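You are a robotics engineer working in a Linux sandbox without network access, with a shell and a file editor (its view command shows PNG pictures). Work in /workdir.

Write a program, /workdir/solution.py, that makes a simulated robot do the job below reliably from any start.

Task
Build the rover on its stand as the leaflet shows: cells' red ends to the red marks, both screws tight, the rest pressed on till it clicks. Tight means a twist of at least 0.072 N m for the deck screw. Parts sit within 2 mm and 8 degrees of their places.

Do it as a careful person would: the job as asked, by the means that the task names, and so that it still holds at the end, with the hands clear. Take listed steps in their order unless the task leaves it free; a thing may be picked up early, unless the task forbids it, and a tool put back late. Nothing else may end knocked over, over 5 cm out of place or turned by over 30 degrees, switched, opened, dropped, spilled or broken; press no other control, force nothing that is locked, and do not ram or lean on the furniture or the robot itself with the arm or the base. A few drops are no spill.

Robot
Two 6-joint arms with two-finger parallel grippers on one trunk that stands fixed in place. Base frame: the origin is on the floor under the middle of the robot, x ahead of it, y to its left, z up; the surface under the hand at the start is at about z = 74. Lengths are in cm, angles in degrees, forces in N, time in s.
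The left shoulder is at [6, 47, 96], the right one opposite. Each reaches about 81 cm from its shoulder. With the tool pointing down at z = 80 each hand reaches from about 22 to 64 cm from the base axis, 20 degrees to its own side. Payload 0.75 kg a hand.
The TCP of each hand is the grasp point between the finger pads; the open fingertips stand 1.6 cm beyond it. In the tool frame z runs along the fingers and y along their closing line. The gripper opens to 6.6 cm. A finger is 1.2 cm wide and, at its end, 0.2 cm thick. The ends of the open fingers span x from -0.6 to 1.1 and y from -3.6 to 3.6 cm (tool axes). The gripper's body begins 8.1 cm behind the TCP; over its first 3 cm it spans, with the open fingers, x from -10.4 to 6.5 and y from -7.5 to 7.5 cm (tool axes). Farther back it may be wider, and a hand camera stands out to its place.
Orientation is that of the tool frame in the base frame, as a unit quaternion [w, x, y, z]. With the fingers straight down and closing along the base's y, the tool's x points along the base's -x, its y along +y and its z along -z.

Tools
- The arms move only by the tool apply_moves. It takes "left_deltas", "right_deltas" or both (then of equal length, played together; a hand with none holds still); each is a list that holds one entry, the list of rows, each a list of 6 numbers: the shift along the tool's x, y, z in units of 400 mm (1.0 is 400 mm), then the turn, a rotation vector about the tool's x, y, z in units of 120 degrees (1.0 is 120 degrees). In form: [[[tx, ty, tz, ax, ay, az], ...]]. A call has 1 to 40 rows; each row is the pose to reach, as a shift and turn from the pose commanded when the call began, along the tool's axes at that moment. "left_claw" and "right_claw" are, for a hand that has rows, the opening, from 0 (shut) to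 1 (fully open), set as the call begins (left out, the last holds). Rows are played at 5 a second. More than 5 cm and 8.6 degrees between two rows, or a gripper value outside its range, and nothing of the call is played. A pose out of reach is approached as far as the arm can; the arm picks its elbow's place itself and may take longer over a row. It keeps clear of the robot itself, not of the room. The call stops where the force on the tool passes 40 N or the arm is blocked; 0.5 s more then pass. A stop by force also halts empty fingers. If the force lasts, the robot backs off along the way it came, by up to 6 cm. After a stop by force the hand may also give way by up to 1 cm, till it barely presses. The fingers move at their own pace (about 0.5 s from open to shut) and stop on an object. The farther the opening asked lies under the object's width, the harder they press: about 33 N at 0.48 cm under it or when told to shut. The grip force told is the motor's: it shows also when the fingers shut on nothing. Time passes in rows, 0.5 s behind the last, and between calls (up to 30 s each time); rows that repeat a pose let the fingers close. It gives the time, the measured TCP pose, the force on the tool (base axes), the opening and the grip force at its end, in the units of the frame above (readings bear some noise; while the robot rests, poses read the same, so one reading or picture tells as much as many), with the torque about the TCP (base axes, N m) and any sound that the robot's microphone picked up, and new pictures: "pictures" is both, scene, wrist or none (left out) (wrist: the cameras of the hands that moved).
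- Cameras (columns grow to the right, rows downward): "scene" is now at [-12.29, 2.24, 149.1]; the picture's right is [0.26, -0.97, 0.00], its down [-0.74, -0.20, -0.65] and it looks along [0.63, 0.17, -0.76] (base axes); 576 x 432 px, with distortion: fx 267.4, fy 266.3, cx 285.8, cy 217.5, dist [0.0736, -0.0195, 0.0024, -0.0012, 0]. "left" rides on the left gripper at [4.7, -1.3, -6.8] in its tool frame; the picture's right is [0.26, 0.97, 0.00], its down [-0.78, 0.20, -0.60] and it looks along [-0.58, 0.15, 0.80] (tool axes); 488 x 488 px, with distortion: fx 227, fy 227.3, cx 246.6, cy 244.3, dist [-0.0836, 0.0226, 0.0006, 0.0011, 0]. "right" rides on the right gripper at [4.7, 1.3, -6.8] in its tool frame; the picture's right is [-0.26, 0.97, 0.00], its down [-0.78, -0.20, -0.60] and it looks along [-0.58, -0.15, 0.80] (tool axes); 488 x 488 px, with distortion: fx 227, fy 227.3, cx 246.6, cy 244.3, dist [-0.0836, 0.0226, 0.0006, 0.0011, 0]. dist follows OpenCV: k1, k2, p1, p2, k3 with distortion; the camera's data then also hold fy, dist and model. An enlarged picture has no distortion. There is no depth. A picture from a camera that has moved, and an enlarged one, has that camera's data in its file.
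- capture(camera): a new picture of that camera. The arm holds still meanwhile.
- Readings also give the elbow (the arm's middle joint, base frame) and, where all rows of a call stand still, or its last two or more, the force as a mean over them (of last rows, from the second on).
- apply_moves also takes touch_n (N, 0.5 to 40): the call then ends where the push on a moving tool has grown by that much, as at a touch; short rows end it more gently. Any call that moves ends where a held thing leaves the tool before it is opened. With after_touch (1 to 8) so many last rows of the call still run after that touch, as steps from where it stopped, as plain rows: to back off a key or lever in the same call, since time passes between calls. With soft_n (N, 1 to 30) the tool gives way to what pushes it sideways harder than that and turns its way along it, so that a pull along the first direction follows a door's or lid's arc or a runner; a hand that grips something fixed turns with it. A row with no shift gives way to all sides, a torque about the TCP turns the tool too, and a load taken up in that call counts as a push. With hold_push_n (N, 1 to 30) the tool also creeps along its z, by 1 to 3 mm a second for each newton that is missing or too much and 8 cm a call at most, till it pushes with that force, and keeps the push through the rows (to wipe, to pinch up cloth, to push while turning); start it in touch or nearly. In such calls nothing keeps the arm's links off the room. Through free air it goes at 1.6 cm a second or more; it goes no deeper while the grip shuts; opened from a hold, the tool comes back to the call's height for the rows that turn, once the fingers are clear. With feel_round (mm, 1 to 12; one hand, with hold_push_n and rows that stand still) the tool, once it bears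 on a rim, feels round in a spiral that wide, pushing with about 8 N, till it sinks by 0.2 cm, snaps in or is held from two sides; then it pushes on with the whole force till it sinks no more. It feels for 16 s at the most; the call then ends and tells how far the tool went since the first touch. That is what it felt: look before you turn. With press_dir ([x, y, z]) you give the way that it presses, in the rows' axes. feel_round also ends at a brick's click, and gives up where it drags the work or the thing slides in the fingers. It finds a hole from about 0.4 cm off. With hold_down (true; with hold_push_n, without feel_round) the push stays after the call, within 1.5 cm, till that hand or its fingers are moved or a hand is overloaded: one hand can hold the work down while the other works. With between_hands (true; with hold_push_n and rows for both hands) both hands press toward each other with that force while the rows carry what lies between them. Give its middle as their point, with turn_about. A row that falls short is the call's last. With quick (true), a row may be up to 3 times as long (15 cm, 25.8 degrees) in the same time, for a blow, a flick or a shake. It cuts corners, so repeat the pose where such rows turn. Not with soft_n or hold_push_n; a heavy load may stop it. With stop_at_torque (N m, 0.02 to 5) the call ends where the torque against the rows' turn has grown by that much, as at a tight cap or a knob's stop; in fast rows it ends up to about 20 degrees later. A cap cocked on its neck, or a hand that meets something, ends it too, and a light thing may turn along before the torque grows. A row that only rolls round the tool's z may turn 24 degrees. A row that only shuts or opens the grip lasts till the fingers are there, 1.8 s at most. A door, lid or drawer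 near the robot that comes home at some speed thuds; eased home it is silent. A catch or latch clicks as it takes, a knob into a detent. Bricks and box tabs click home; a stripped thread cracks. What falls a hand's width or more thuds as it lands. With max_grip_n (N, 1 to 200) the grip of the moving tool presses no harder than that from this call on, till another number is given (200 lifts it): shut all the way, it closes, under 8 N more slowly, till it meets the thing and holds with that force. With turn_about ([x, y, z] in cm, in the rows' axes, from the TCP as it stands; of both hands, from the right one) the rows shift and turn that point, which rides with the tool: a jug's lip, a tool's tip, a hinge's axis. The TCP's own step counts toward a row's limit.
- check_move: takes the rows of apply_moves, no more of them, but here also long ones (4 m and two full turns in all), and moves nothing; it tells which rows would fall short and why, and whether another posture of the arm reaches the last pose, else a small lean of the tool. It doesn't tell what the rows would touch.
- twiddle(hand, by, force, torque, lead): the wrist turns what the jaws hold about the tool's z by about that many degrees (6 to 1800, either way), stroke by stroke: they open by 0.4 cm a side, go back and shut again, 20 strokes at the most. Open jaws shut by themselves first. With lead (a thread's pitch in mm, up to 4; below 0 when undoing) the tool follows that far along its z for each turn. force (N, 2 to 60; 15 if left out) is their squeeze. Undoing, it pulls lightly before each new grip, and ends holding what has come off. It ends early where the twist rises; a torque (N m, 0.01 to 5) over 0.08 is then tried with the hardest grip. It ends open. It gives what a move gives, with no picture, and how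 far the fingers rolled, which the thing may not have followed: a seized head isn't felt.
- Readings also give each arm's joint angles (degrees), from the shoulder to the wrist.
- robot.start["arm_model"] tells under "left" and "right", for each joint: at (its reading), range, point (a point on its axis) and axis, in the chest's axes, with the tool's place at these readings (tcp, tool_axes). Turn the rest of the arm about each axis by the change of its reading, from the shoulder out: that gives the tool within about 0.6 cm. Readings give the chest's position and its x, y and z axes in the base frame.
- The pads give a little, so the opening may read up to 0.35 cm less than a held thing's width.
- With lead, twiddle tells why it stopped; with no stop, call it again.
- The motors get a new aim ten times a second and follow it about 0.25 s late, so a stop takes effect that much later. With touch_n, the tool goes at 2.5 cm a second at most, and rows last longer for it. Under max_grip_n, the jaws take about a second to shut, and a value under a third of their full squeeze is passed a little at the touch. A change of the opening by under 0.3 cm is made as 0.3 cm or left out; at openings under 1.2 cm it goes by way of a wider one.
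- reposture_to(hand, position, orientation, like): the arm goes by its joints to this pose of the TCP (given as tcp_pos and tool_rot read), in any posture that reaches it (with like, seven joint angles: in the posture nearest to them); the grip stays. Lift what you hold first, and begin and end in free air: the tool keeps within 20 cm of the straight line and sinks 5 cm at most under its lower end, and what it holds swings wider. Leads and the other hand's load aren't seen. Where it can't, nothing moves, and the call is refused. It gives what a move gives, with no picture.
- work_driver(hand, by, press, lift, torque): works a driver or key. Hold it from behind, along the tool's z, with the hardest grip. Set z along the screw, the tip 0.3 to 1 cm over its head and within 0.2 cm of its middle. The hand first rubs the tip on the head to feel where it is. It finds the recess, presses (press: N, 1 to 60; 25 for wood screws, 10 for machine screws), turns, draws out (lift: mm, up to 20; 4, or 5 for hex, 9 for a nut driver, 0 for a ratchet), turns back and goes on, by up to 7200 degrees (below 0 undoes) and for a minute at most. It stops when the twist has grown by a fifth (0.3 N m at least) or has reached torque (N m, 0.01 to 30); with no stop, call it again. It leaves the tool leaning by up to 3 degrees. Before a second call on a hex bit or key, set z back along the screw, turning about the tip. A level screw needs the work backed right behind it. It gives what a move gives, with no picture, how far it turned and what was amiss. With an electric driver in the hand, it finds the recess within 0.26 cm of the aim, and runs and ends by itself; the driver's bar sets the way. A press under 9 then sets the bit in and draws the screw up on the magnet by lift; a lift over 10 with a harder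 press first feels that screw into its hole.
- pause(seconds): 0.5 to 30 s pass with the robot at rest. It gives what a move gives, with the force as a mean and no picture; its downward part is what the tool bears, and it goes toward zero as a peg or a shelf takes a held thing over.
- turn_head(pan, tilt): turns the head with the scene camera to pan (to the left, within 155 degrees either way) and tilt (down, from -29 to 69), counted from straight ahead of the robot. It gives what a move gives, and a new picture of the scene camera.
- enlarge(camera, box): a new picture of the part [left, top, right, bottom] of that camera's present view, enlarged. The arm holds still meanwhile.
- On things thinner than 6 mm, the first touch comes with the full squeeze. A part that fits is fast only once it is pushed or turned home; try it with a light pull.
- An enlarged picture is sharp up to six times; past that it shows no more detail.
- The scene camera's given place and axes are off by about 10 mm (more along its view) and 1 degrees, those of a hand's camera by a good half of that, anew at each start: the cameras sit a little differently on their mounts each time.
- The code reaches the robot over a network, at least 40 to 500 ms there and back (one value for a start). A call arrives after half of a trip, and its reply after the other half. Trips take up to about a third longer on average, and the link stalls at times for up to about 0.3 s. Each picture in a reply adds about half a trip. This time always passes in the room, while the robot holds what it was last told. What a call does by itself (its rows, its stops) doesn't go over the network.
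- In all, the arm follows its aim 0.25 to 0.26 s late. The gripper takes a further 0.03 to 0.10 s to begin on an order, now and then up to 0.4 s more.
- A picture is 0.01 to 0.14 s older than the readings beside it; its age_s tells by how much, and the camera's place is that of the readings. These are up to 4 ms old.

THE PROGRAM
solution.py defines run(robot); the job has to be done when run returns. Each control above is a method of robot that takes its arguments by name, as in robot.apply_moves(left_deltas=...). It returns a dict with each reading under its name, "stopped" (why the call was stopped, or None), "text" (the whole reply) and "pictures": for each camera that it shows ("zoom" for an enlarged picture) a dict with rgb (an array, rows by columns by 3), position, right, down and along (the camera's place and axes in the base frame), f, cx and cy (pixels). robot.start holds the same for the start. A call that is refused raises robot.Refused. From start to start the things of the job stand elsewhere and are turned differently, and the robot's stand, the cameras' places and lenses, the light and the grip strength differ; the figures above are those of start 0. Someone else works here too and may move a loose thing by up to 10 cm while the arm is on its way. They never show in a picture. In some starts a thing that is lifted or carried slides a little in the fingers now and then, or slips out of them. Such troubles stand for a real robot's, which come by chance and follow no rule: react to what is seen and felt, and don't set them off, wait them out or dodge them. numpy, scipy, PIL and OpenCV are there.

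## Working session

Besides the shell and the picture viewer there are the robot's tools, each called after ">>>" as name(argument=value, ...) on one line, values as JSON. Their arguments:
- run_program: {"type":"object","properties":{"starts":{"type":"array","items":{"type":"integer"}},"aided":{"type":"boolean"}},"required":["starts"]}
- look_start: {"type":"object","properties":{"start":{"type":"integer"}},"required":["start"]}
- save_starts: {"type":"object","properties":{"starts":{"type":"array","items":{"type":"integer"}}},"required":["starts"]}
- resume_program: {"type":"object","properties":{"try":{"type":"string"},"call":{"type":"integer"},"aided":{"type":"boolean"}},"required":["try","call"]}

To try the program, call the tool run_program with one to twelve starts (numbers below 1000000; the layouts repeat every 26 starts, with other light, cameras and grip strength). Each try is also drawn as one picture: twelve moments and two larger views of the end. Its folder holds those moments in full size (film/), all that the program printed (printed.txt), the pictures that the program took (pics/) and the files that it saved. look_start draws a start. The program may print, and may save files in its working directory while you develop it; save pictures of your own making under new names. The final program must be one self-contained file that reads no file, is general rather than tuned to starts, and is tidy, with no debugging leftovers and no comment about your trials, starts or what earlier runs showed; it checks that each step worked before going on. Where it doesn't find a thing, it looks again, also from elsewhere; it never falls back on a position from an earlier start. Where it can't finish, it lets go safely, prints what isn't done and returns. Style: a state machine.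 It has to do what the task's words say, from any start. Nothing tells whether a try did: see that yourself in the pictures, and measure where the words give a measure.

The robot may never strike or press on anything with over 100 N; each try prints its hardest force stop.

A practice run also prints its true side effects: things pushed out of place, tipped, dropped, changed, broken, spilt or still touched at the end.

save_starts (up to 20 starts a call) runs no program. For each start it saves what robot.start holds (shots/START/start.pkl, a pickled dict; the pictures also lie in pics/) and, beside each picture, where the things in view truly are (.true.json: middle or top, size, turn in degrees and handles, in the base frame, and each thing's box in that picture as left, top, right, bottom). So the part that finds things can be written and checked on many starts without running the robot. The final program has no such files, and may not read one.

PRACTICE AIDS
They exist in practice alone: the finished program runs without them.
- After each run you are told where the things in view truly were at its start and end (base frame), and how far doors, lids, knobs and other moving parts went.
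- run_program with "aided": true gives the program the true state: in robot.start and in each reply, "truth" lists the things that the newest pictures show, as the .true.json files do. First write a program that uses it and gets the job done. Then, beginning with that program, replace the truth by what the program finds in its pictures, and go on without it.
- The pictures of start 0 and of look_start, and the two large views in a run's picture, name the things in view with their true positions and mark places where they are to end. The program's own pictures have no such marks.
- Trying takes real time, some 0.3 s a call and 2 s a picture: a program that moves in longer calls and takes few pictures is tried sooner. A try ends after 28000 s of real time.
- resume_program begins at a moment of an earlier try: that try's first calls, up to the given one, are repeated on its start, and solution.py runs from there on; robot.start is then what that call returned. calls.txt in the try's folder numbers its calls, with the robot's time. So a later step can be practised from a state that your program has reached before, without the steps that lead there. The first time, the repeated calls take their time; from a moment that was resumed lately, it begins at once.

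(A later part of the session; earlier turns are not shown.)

View /workdir/v/b.png

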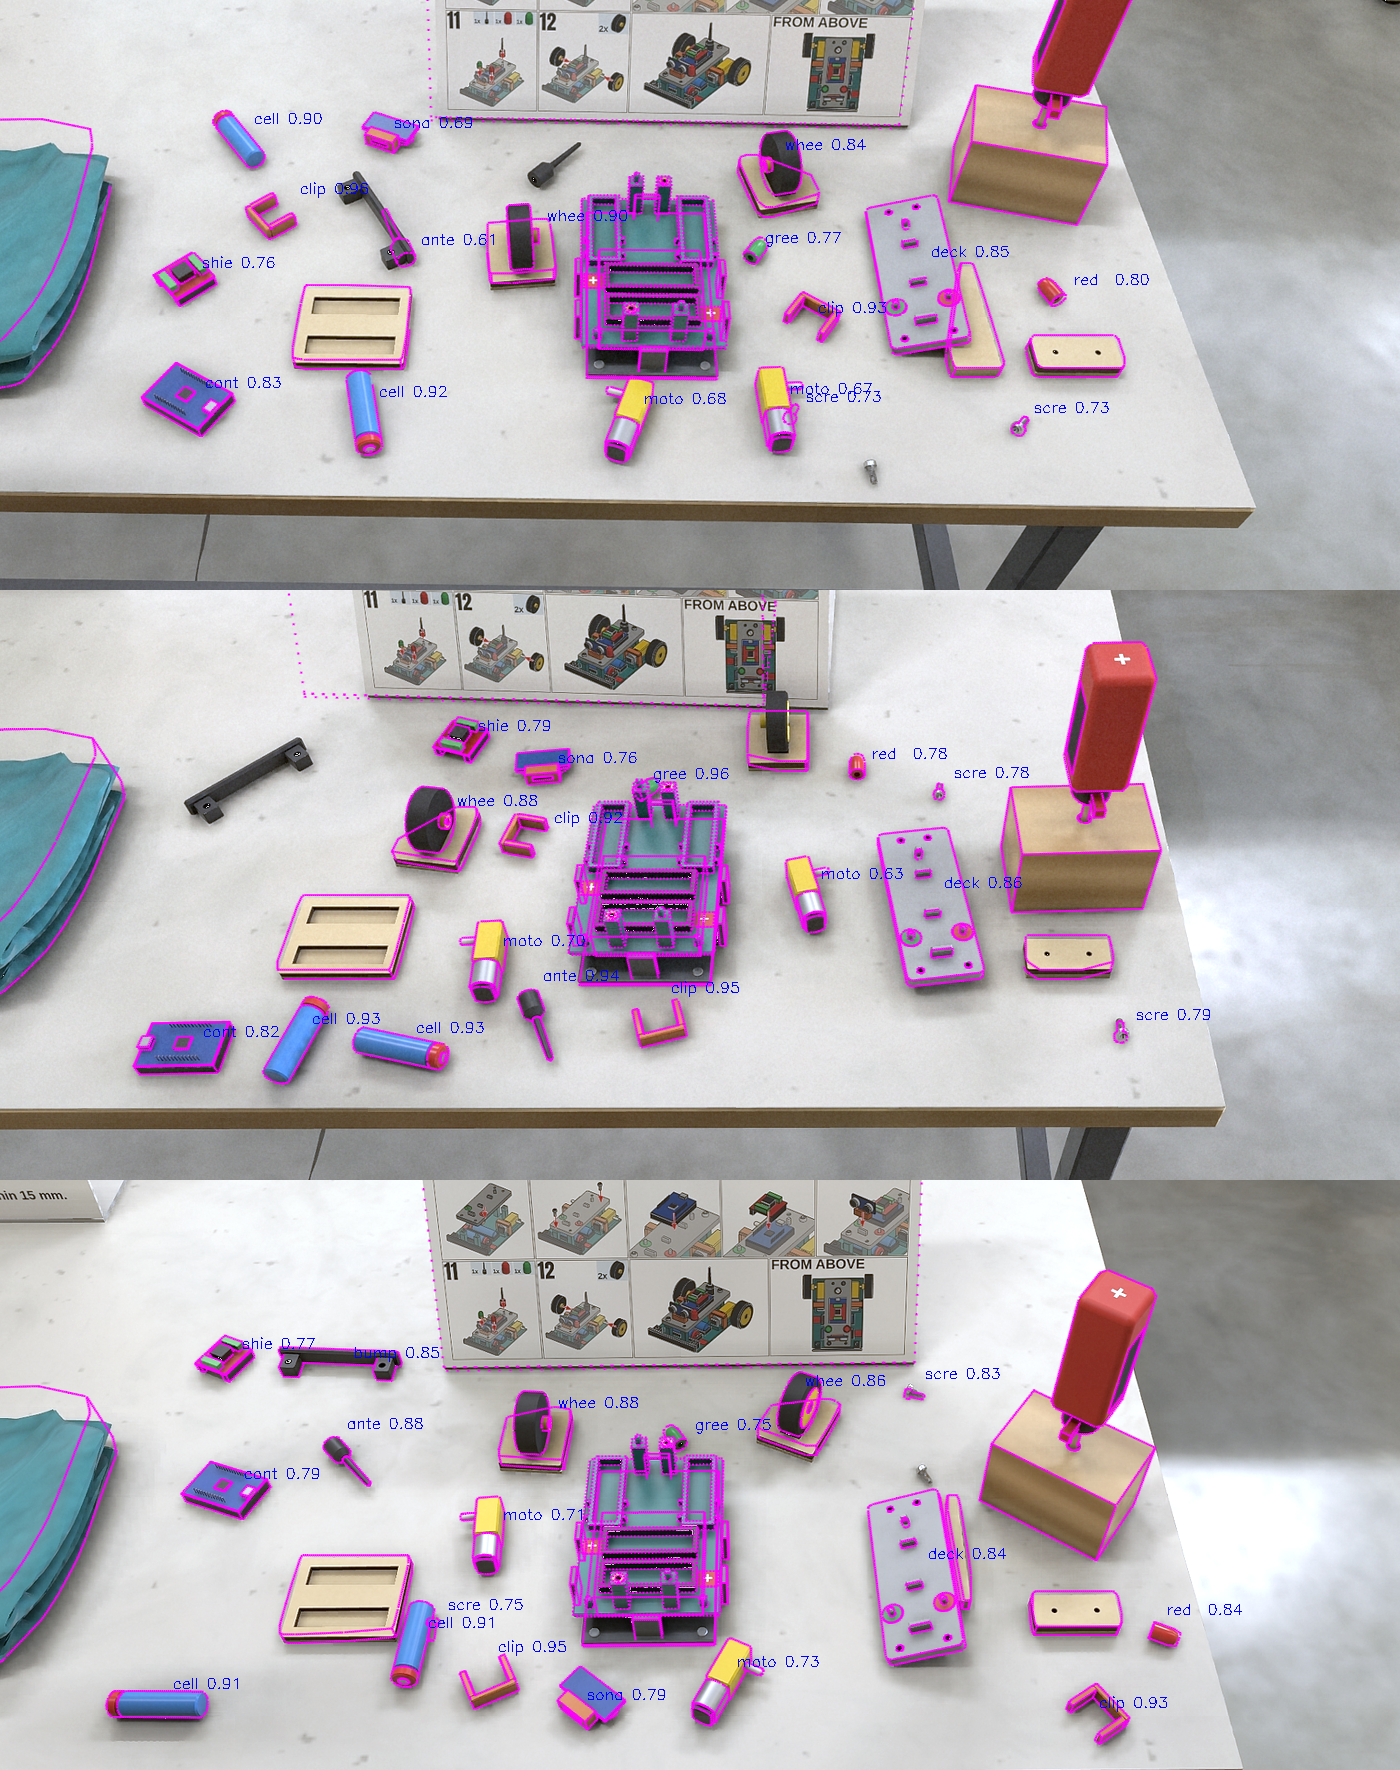

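```bash
cd /workdir; ls; wc -l src/* dev/*
```

```text
dev
mont.py
pics
runs
shots
solution.py
src
start0
v
   143 src/a_core.py
   145 src/b_geom.py
   179 src/c_shapes.py
   346 src/d_vision.py
    15 dev/antenna.pkl
     1 dev/bumper.pkl
    34 dev/bundle.py
    12 dev/cell.pkl
     2 dev/chassis.pkl
    62 dev/chassis2.pkl
     0 dev/clip.pkl
     3 dev/controller.pkl
   130 dev/core.py
     4 dev/d.py
    27 dev/deck.pkl
     2 dev/dome.pkl
    26 dev/e1.py
    32 dev/e2.py
    24 dev/e3.py
    15 dev/e4.py
    10 dev/finger.pkl
   117 dev/geom.py
    11 dev/lg.py
    28 dev/m_chassis.py
    15 dev/m_driver.py
    42 dev/m_finger.py
    25 dev/m_finger2.py
    66 dev/m_parts.py
    30 dev/m_parts2.py
    16 dev/m_stand.py
     9 dev/m_stand2.py
     2 dev/motor.pkl
     5 dev/mt.py
    33 dev/s.py
     0 dev/screw.pkl
   113 dev/shapes.py
     1 dev/shield.pkl
    16 dev/sonar.pkl
    15 dev/t1.py
     9 dev/t2.py
    26 dev/t3.py
    93 dev/vis0.py
     2 dev/wheel.pkl
    55 dev/x0.py
    50 dev/x1.py
  1991 total
```

```bash
cd /workdir; cat src/a_core.py src/b_geom.py
```

```text
import functools
import heapq
import itertools

import cv2
import numpy as np
from numpy.lib.stride_tricks import sliding_window_view
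from scipy import ndimage
from scipy.spatial import ConvexHull
from scipy.spatial.transform import Rotation

# Lengths are in cm, angles in degrees, poses are 4 x 4 matrices.

HANDS = ("left", "right")
EX, EY, EZ = np.eye(3)


def pose(rot=None, at=(0, 0, 0)):
    out = np.eye(4)
    if rot is not None:
        out[:3, :3] = rot
    out[:3, 3] = at
    return out


def turn(x, y, z):
    """The rotation matrix of a rotation vector."""
    return cv2.Rodrigues(np.radians([x, y, z]))[0]


def rotvec(rot):
    return Rotation.from_matrix(rot[:3, :3]).as_rotvec(degrees=True)


def shift(x, y, z):
    return pose(None, (x, y, z))


def spin(x, y, z):
    return pose(turn(x, y, z))


def inv(t):
    return pose(t[:3, :3].T, -t[:3, :3].T @ t[:3, 3])


def apply(t, points):
    return np.asarray(points, float) @ t[:3, :3].T + t[:3, 3]


def unit(v):
    v = np.asarray(v, float)
    return v / np.maximum(np.linalg.norm(v, axis=-1, keepdims=True), 1e-12)


def norm(v):
    return float(np.linalg.norm(v))


def exp6(v):
    """The pose of a step: three shifts, then a rotation vector."""
    return pose(turn(*v[3:6]), v[:3])


def log6(t):
    return np.r_[t[:3, 3], rotvec(t)]


def nudged(t, point, step):
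    """The pose after a step in the outer frame's axes, turned about a point."""
    return shift(*(point + step[:3])) @ spin(*step[3:]) @ shift(*-point) @ t


def step_to(a, b, point):
    """The step from pose a to pose b, as seen at a point that is given in their own frame."""
    return np.r_[apply(b, point) - apply(a, point), rotvec(b[:3, :3] @ a[:3, :3].T)]


def between(a, b, share):
    return a @ exp6(log6(inv(a) @ b) * share)


def angle_between(a, b):
    return float(np.degrees(np.arccos(np.clip(unit(a) @ unit(b), -1, 1))))


# ---------------------------------------------------------------- kinematics

SHOULDER = {"left": np.array([6.0, 47.0, 96.0]), "right": np.array([6.0, -47.0, 96.0])}
MIRROR = {"left": np.array([-1.0, 1, 1, -1, 1, -1]), "right": np.ones(6)}
UPPER_ARM, FOREARM, HAND_LENGTH = np.array([5.955, 0, 30.0]), 30.0, 19.97
JOINT_LOW = np.array([-170.0, -100, 16, -165, 13, -170])
JOINT_HIGH = np.array([170.0, 68, 172, 165, 123, 170])


def axis_turns(axis, degrees):
    """Rotation matrices about y (axis 1) or z (axis 2) for an array of angles."""
    c, s = np.cos(np.radians(degrees)), np.sin(np.radians(degrees))
    i, j = (axis + 1) % 3, (axis + 2) % 3
    out = np.zeros(c.shape + (3, 3))
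    out[..., axis, axis] = 1
    out[..., i, i] = out[..., j, j] = c
    out[..., j, i], out[..., i, j] = s, -s
    return out


def links(hand, joints):
    """Elbow, wrist, the forearm's axes and the tool's pose for joint angles (..., 6)."""
    q = np.asarray(joints, float) * MIRROR[hand]
    upper = axis_turns(2, q[..., 0]) @ axis_turns(1, q[..., 1])
    elbow = SHOULDER[hand] + upper @ UPPER_ARM
    fore = upper @ axis_turns(1, q[..., 2]) @ axis_turns(2, q[..., 3])
    wrist = elbow + fore[..., 2] * FOREARM
    tool = np.zeros(q.shape[:-1] + (4, 4))
    tool[..., :3, :3] = fore @ axis_turns(1, q[..., 4]) @ axis_turns(2, q[..., 5])
    tool[..., :3, 3] = wrist + tool[..., :3, 2] * HAND_LENGTH
    tool[..., 3, 3] = 1
    return elbow, wrist, fore, tool


def forward(hand, joints):
    return links(hand, joints)[3]


def inverse(hand, tool):
    """Joint angles (..., 6) for tool poses; NaN where the arm is too short."""
    rot = tool[..., :3, :3]
    w = tool[..., :3, 3] - rot[..., 2] * HAND_LENGTH - SHOULDER[hand]
    radius, upper = np.hypot(w[..., 0], w[..., 1]), norm(UPPER_ARM)
    cos = (radius ** 2 + w[..., 2] ** 2 - upper ** 2 - FOREARM ** 2) / (2 * upper * FOREARM)
    bend = np.arccos(np.where(abs(cos) <= 1, cos, np.nan))
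    lean = np.arctan2(radius, w[..., 2]) - np.arctan2(FOREARM * np.sin(bend), upper + FOREARM * np.cos(bend))
    waist, kink = np.arctan2(w[..., 1], w[..., 0]), np.arctan2(UPPER_ARM[0], UPPER_ARM[2])
    fore = axis_turns(2, np.degrees(waist)) @ axis_turns(1, np.degrees(lean + bend))
    m = np.swapaxes(fore, -1, -2) @ rot
    q = [waist, lean - kink, bend + kink, np.arctan2(m[..., 1, 2], m[..., 0, 2]),
         np.arccos(np.clip(m[..., 2, 2], -1, 1)), np.arctan2(m[..., 2, 1], -m[..., 2, 0])]
    return np.degrees(np.stack(q, -1)) * MIRROR[hand]


def joint_margin(joints):
    """Degrees to the nearest joint limit; negative outside the limits or out of reach."""
    return np.nan_to_num(np.minimum(joints - JOINT_LOW, JOINT_HIGH - joints), nan=-99.0).min(-1)


# ---------------------------------------------------------------- solids

COLOURS = ("table", "black", "grey", "steel", "teal", "yellow", "orange", "red", "green", "sky", "navy", "wood")
TO_X, TO_Y = spin(0, 90, 0), spin(-90, 0, 0)  # these turn a solid's z axis into x and into y


def solid(points, colour, crease=50.0):
    """A convex solid in a list of its own. Edges flatter than the crease show only as outlines."""
    return [(np.array(points, float), colour, crease)]


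def box(xs, ys, zs, colour, bevel=0.0):
    corners = np.array(list(itertools.product(xs, ys, zs)), float)
    if not bevel:
        return solid(corners, colour)
    inward = bevel * np.sign(corners.mean(0) - corners)
    return solid(np.vstack([corners + inward * (1 - axis) for axis in np.eye(3)]), colour)


def prism(outline, zs, colour):
    return solid([(x, y, z) for z in zs for x, y in outline], colour)


def lathe(profile, colour, at=(0, 0), sides=24):
    """A round solid about z from (radius, z) pairs."""
    a = np.arange(sides) * 2 * np.pi / sides
    grow = 2 / (1 + np.cos(np.pi / sides))
    return solid(np.vstack([np.c_[at[0] + grow * r * np.cos(a), at[1] + grow * r * np.sin(a), np.full(sides, z)]
                            for r, z in profile]), colour)


def rod(radius, zs, colour, at=(0, 0), sides=16):
    return lathe([(radius, z) for z in zs], colour, at, sides)


def spot(radius, z, colour, at=(0, 0)):
    """A round mark, or the mouth of a hole."""
    return rod(radius, (z - 0.003, z + 0.003), colour, at)


def rounded(half_x, half_y, radius):
    """The outline of a rectangle with round corners."""
    a = np.radians([90 * k + step for k in range(4) for step in (0, 30, 60, 90)])
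    signs = np.repeat([(1, 1), (-1, 1), (-1, -1), (1, -1)], 4, axis=0)
    return signs * [half_x - radius, half_y - radius] + radius * np.c_[np.cos(a), np.sin(a)]


def moved(t, solids):
    return [(apply(t, points), colour, crease) for points, colour, crease in solids]


def mirrored(solids, axis):
    """The solids and their mirror images."""
    return solids + moved(pose(np.diag(1 - 2 * np.eye(3)[axis])), solids)


def frame(centre, half_x, half_y, wall, height, colour):
    """Four walls round a pocket."""
    walls = mirrored(box((half_x, half_x + wall), (-half_y - wall, half_y + wall), (0, height), colour), 0)
    walls += mirrored(box((-half_x, half_x), (half_y, half_y + wall), (0, height), colour), 1)
    return moved(shift(*centre, 0), walls)


class Shape:
    """A rigid thing of convex solids, with its faces and edges."""

    def __init__(self, solids):
        self.points = np.vstack([s[0] for s in solids])
        self.starts = np.cumsum([0] + [len(s[0]) for s in solids])[:-1]
        self.colours = np.array([COLOURS.index(s[1]) for s in solids])
        self.bounds = np.array([(s[0].min(0), s[0].max(0)) for s in solids])
        self.low, self.high = self.points.min(0), self.points.max(0)
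        self.centre, self.radius = (self.low + self.high) / 2, norm(self.high - self.low) / 2
        self.planes, ends, normals, sharp = [], [], [], []
        for start, (points, _, crease) in zip(self.starts, solids):
            hull = ConvexHull(points)
            self.planes.append(np.unique(hull.equations.round(6) + 0.0, axis=0))
            face, corner = np.nonzero(hull.neighbors > np.arange(len(hull.neighbors))[:, None])
            pair = hull.equations[np.c_[face, hull.neighbors[face, corner]], :3]
            cos = (pair[:, 0] * pair[:, 1]).sum(1)
            real = cos < 0.9999
            ends.append(start + hull.simplices[face[:, None], (corner[:, None] + [1, 2]) % 3][real])
            normals.append(pair[real])
            sharp.append(cos[real] < np.cos(np.radians(crease)))
        self.ends, self.normals, self.sharp = np.vstack(ends), np.vstack(normals), np.concatenate(sharp)

    def field(self):
        """The signed distance on a grid round the shape: its origin, its pitch and its values."""
        pitch = np.maximum((self.high - self.low) / 130, 0.1)
        origin, reach = self.low - 0.8, 3.0
        values = np.full(np.ceil((self.high - self.low + 1.6) / pitch).astype(int) + 1, reach, np.float32)
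        for (low, high), planes in zip(self.bounds, self.planes):
            first = np.maximum((low - reach - origin) / pitch, 0).astype(int)
            last = np.minimum((high + reach - origin) / pitch + 2, values.shape).astype(int)
            axes = np.ix_(*[np.float32(origin[k] + pitch[k] * np.arange(first[k], last[k])) for k in range(3)])
            out = np.sqrt(sum(np.maximum(np.maximum(np.float32(low[k]) - a, a - np.float32(high[k])), 0) ** 2
                              for k, a in enumerate(axes)))
            out[out == 0] = -reach
            for a, b, c, d in planes.astype(np.float32):
                np.maximum(out, a * axes[0] + b * axes[1] + d + c * axes[2], out=out)
            block = values[tuple(map(slice, first, last))]
            np.minimum(block, out, out=block)
        return origin, pitch, values

    def distance(self, points):
        """The signed distance of points (n, 3) from the shape, or a little less."""
        origin, pitch, values = self.field
        within = np.clip(points, self.low - 0.8, self.high + 0.8)
        near = ndimage.map_coordinates(values, ((within - origin) / pitch).T, order=1, mode="nearest")
        beyond = np.linalg.norm(points - within, axis=1)
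        boxed = np.linalg.norm(points - np.clip(points, self.low, self.high), axis=1)
        return np.where(beyond > 0, np.maximum(np.hypot(near, beyond), boxed), near)


def cast(things, rays):
    """What rays (x, y, 1) from a camera meet among (shape, pose in the camera's frame) pairs.

    Gives the inverse depth, the index of the thing (-1 for none), its colour and its normal."""
    count = len(rays)
    near, which, colour, normal = np.zeros(count), np.full(count, -1), np.full(count, -1), np.zeros((count, 3))
    rx, ry = rays[:, 0].copy(), rays[:, 1].copy()
    left, right, top, bottom = rx.min(), rx.max(), ry.min(), ry.max()
    for index, (shape, t) in enumerate(things):
        p = apply(t, shape.points)
        flat = p[:, :2] / np.maximum(p[:, 2:], 0.05)
        low, high = np.minimum.reduceat(flat, shape.starts), np.maximum.reduceat(flat, shape.starts)
        eye = inv(t)[:3, 3]
        for k in np.nonzero((high[:, 0] > left) & (low[:, 0] < right) & (high[:, 1] > top) & (low[:, 1] < bottom))[0]:
            some = np.nonzero((rx > low[k, 0]) & (rx < high[k, 0]) & (ry > low[k, 1]) & (ry < high[k, 1]))[0]
            planes = shape.planes[k]
            side = planes[:, :3] @ eye + planes[:, 3] + 1e-9
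            front = side > 0
            if not len(some) or not front.any():
                continue
            n = planes[:, :3] @ t[:3, :3].T
            w = rays[some] @ (n / -side[:, None]).T
            entry = w[:, front]
            face, depth = entry.argmin(1), entry.min(1)
            hit = (depth > w[:, ~front].max(1, initial=0.0)) & (depth > near[some])
            some = some[hit]
            near[some], which[some], colour[some], normal[some] = depth[hit], index, shape.colours[k], n[front][face[hit]]
    return near, which, colour, normal
```

```bash
cd /workdir; cat src/c_shapes.py
```

```text
# ---------------------------------------------------------------- the kit
# The rover's frame: x to the right, y to its rear, z up from the chassis plate's top.
# Each part's frame is parallel to it when the part is fitted (the left motor, wheel and cell are turned).

TABLE_TOP, PLATE_HEIGHT, DECK_TOP = 74.0, 3.0, 4.0
SCREW_HOLES = ((-1.8, -6.2), (1.1, 6.7))


def peg(radius, zs, colour, at):
    return lathe([(radius, zs[0]), (radius, zs[1] - 0.12), (radius - 0.1, zs[1])], colour, at, 12)


def chassis_solids():
    side = frame((3.6, 3.975), 0.957, 3.165, 0.305, 0.745, "teal") + peg(0.295, (0, 0.9), "teal", (4.2, -6.4))
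    for x, y in itertools.product((2.17, 5.03), (1.42, 2.98)):
        side += box((x - 0.165, x + 0.165), (y - 0.1, y + 0.1), (0, 0.58), "teal")
    out = prism(rounded(5.39, 7.49, 0.15) + [0, 0.29], (-0.3, 0), "teal") + mirrored(side, 0)
    for sign, y in ((-1, -1.0), (1, -4.1)):
        out += frame((0, y), 3.343, 0.946, 0.256, 0.795, "black")
        out += box((sign * 3.7, sign * 5.2), (y - 0.7, y + 0.7), (0, 0.01), "red")
    for x, y in SCREW_HOLES:
        out += mirrored(box((x - 0.545, x + 0.545), (y - 0.545, y + 0.545), (0, 3.2), "teal"), 0)
        out += spot(0.422, 3.2, "yellow", (x, y)) + spot(0.228, 3.203, "black", (x, y))
        out += peg(0.25, (3.2, 4.0), "teal", (-x, y))
    return out


def motor_solids():
    def can(radius, flat, ys, colour):
        a = np.linspace(-1, 1, 7) * np.arcsin(flat / radius)
        return solid([(radius * np.sin(k), y, s * radius * np.cos(k)) for y in ys for k in a for s in (1, -1)], colour, 30)

    return (box((-0.935, 0.935), (-0.635, 3.08), (-1.125, 1.125), "yellow", 0.155)
            + can(1.12, 0.91, (-2.74, -0.635), "steel") + can(1.02, 0.75, (-3.08, -2.74), "black")
            + moved(shift(0, 1.975, 0) @ TO_X, peg(0.27, (0.935, 2.32), "table", (0, 0))))


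def clip_solids():
    leg = solid([(x, s * y, z) for x in (1.29, 1.7) for s in (1, -1) for y, z in ((0.5, 0), (0.6, 0.2), (0.6, 2.28))],
                "orange")
    return box((-1.7, 1.7), (-0.6, 0.6), (2.28, 2.7), "orange", 0.08) + mirrored(leg, 0)


def cell_solids():
    def drum(z0, z1, colour):
        return lathe([(0.805, z0), (0.925, z0 + 0.12), (0.925, z1 - 0.12), (0.805, z1)], colour)

    return moved(TO_X, drum(-3.24, 2.48, "sky") + drum(2.48, 3.24, "red") + spot(0.4, 3.26, "steel"))


def bumper_solids():
    block = box((3.5, 4.9), (-1.1, 0.7), (0, 1.25), "black", 0.04) + spot(0.32, 1.25, "black", (4.2, 0))
    return box((-5.37, 5.37), (-1.585, -0.96), (0, 1.6), "black", 0.15) + mirrored(block, 0)


def deck_solids():
    out = prism(rounded(2.895, 7.3, 0.42) + [0, 0.3], (-0.8, 0), "grey") + peg(0.25, (0, 0.8), "grey", (0, 4.74))
    for hole in SCREW_HOLES:
        out += mirrored(spot(0.262, 0, "black", hole), 0)
    for x, colour in ((2.0, "red"), (-2.0, "green")):
        out += spot(0.795, 0, colour, (x, -3.1)) + peg(0.24, (0, 0.7), "grey", (x, -3.1))
    for half, y, top in ((0.59, 2.7, 0.6), (0.59, -1.3, 0.6), (0.79, -5.08, 0.7)):
        out += box((-half, half), (y - 0.15, y + 0.15), (0, top), "grey", 0.05)
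    return out


def screw_solids():
    return (lathe([(0.45, 0), (0.45, 0.33), (0.38, 0.41)], "steel", sides=16)
            + lathe([(0.15, -1.27), (0.23, -1.17), (0.23, 0)], "steel", sides=12))


def controller_solids():
    return (box((-1.9, 1.9), (-2.8, 2.8), (0, 1.0), "black") + box((-1.87, 1.87), (-2.77, 2.77), (1.0, 1.04), "navy")
            + box((-0.47, 0.47), (2.08, 2.85), (1.04, 1.42), "steel")
            + box((-0.51, 0.51), (-0.6, 0.42), (1.04, 1.17), "black"))


def shield_solids():
    return (mirrored(box((1.155, 1.7), (-1.71, 1.71), (0, 0.85), "black"), 0)
            + box((-1.7, 1.7), (-1.76, 1.76), (0.85, 0.97), "red")
            + mirrored(box((-1.0, 1.0), (1.0, 1.71), (0.97, 1.7), "green", 0.07), 1)
            + box((-0.7, 0.7), (-0.7, 0.7), (0.97, 1.8), "black", 0.07))


def sonar_solids():
    eye = moved(shift(1.31, 0, 2.12) @ TO_Y, rod(0.8, (-0.73, -0.02), "steel"))
    return (box((-1.39, 1.39), (-0.59, 0.59), (0, 1.05), "orange") + box((-0.85, 0.85), (-0.2, 0.2), (-0.003, 0), "black")
            + box((-2.25, 2.25), (-0.02, 0.29), (1.05, 3.12), "navy") + mirrored(eye, 0))


def dome_solids(colour):
    return lathe([(0.65, 0), (0.65, 1.48), (0.51, 2.0)], colour)


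def antenna_solids():
    return (lathe([(0.785, 0), (0.785, 1.6), (0.287, 2.215)], "black")
            + lathe([(0.287, 2.215), (0.216, 5.8), (0.09, 6.0)], "black", sides=12))


def wheel_solids():
    tyre = lathe([(2.43, 0), (2.6, 0.17), (2.6, 1.69), (2.43, 1.86)], "black", sides=40)
    return moved(TO_X, tyre + rod(0.605, (-0.52, 0), "yellow") + spot(0.28, -0.52, "black")
                 + rod(1.79, (1.86, 1.88), "yellow", sides=32) + spot(0.49, 1.88, "grey"))


def driver_solids():
    """The electric driver, from the tip of its bit."""
    return (lathe([(0.05, 0), (0.29, 0.5), (0.29, 7.0)], "steel", sides=12) + rod(1.43, (7.0, 8.75), "black")
            + box((-2.09, 2.09), (-2.09, 2.09), (8.75, 19.8), "red", 0.47)
            + mirrored(box((2.0, 2.11), (-1.32, 1.32), (10.2, 16.7), "black"), 0)
            + box((-0.39, 0.39), (-3.1, 0), (7.5, 8.3), "red"))


def stand_solids():
    cheek = box((5.45, 5.85), (-0.8, 0.8), (-2.8, 0), "steel")
    return (box((-4.93, 4.93), (-8.07, 8.77), (-3, -2.75), "steel") + box((-4, 4), (-5.5, 2.5), (-2.75, -0.3), "black")
            + mirrored(moved(shift(0, -3.7, 0), cheek) + moved(shift(0, 0.5, 0), cheek), 0)
            + box((-1, 1), (-7.68, -7.28), (-2.8, 0), "steel") + box((-1, 1), (7.9, 8.3), (-2.8, 0), "steel"))


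def leaflet_solids():
    """The board with the leaflet's grid and its darkest pictures, from the middle of its front edge."""
    def printed(outline, colour):
        return prism(outline, (0, 0.02), colour)

    out = box((-21, 21), (0, 29.7), (-0.5, 0), "table") + box((-21, 21), (-0.3, 0), (-0.5, 0), "black")
    for y in (0.8, 9.5, 18.1, 26.8):
        out += box((-20, 20), (y - 0.04, y + 0.04), (0, 0.02), "table")
    for x in (-20, -12, -4, 4, 12, 20):
        out += box((x - 0.04, x + 0.04), (9.5 if x > 0 else 0.8, 26.8), (0, 0.02), "table")
    out += printed([(-19.7, 20.9), (-16, 23.5), (-12.4, 21.2), (-15.7, 19)], "teal")
    out += printed([(5.7, 22.4), (7.1, 23.8), (10.2, 22.6), (9, 20.8)], "sky")
    return moved(shift(0, 0, 0.3) @ spin(60.5, 0, 0), out) + box((-21, 21), (1, 15), (0, 0.4), "table")


def finger_solids(opening):
    """The fingers in the frame of their tips: first their ends, then their roots."""
    def section(back, grow=0.0):
        return [(x, opening / 2 + y, -back) for x in (-0.5 - 0.365 * back - grow, 0.5 + 0.195 * back + grow)
                for y in (0.103 * back, 0.143 + 0.448 * back + grow)]

    root = solid(section(4.0, 0.05) + section(7.0, 0.2) + [(x, y, -9.7) for x, y, _ in section(5.5)], "black")
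    return mirrored(solid(section(0) + section(4.2), "black", 30), 1), mirrored(root, 1)


SOLIDS = {"chassis": chassis_solids(), "motor": motor_solids(), "clip": clip_solids(), "cell": cell_solids(),
          "bumper": bumper_solids(), "deck": deck_solids(), "screw": screw_solids(),
          "controller": controller_solids(), "shield": shield_solids(), "sonar": sonar_solids(),
          "red dome": dome_solids("red"), "green dome": dome_solids("green"), "antenna": antenna_solids(),
          "wheel": wheel_solids(), "driver": driver_solids(), "stand": stand_solids(), "leaflet": leaflet_solids(),
          "holder": box((-5.28, 5.28), (-3.5, 3.5), (0, 7.07), "wood") + spot(0.5, 7.07, "black"),
          "platform": box((-30, 14.5), (-75, 75), (74, 84), "black")}
IN_HOLDER = shift(0, 0, 3.0)
SOLIDS["driver in holder"] = SOLIDS["holder"] + moved(IN_HOLDER, SOLIDS["driver"])
SHAPES = {name: Shape(solids) for name, solids in SOLIDS.items()}


def resting(kind, down, raised=0.0):
    """The pose of a part that lies on the face nearest to a direction, with its centre over the origin."""
    shape = SHAPES[kind]
    faces = ConvexHull(shape.points).equations
    face = faces[(faces[:, :3] @ unit(down)).argmax()]
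    t = pose(Rotation.align_vectors([-EZ], [face[:3]])[0].as_matrix())
    return shift(*-apply(t, shape.centre)[:2], raised - face[3]) @ t


# For each kind of part: the colour to look for, and how it can lie. First come the ways in which the kit is laid out.
LOOKS = {"motor": ("yellow", [-EZ, EZ], [-EX]), "clip": ("orange", [EY], [-EZ, EZ, EX]), "cell": ("sky", [-EZ], []),
         "bumper": ("black", [-EZ], [(0, 0.2, 1), -EY, EY]), "deck": ("grey", [-EZ], []),
         "screw": ("steel", [(0, 1, -0.2)], [EZ]), "controller": ("navy", [-EZ], [EZ, EX, -EX]),
         "shield": ("green", [-EZ], [EZ, EX]), "sonar": ("navy", [(0, -1, -0.08)], [-EZ, (0, 1, 0.15)]),
         "red dome": ("red", [EY], [-EZ]), "green dome": ("green", [EY], [-EZ]), "antenna": ("black", [EY], [-EZ]),
         "wheel": ("black", [], [EX, (-1, 0, -0.25)])}
USUAL_RESTS = {kind: [resting(kind, down) for down in usual] for kind, (_, usual, _) in LOOKS.items()}
USUAL_RESTS["wheel"].append(resting("wheel", -EZ, 0.4))
USUAL_RESTS["deck"].append(resting("deck", -EZ, 1.2))
RESTS = {kind: USUAL_RESTS[kind] + [resting(kind, down) for down in rare] for kind, (_, _, rare) in LOOKS.items()}
```

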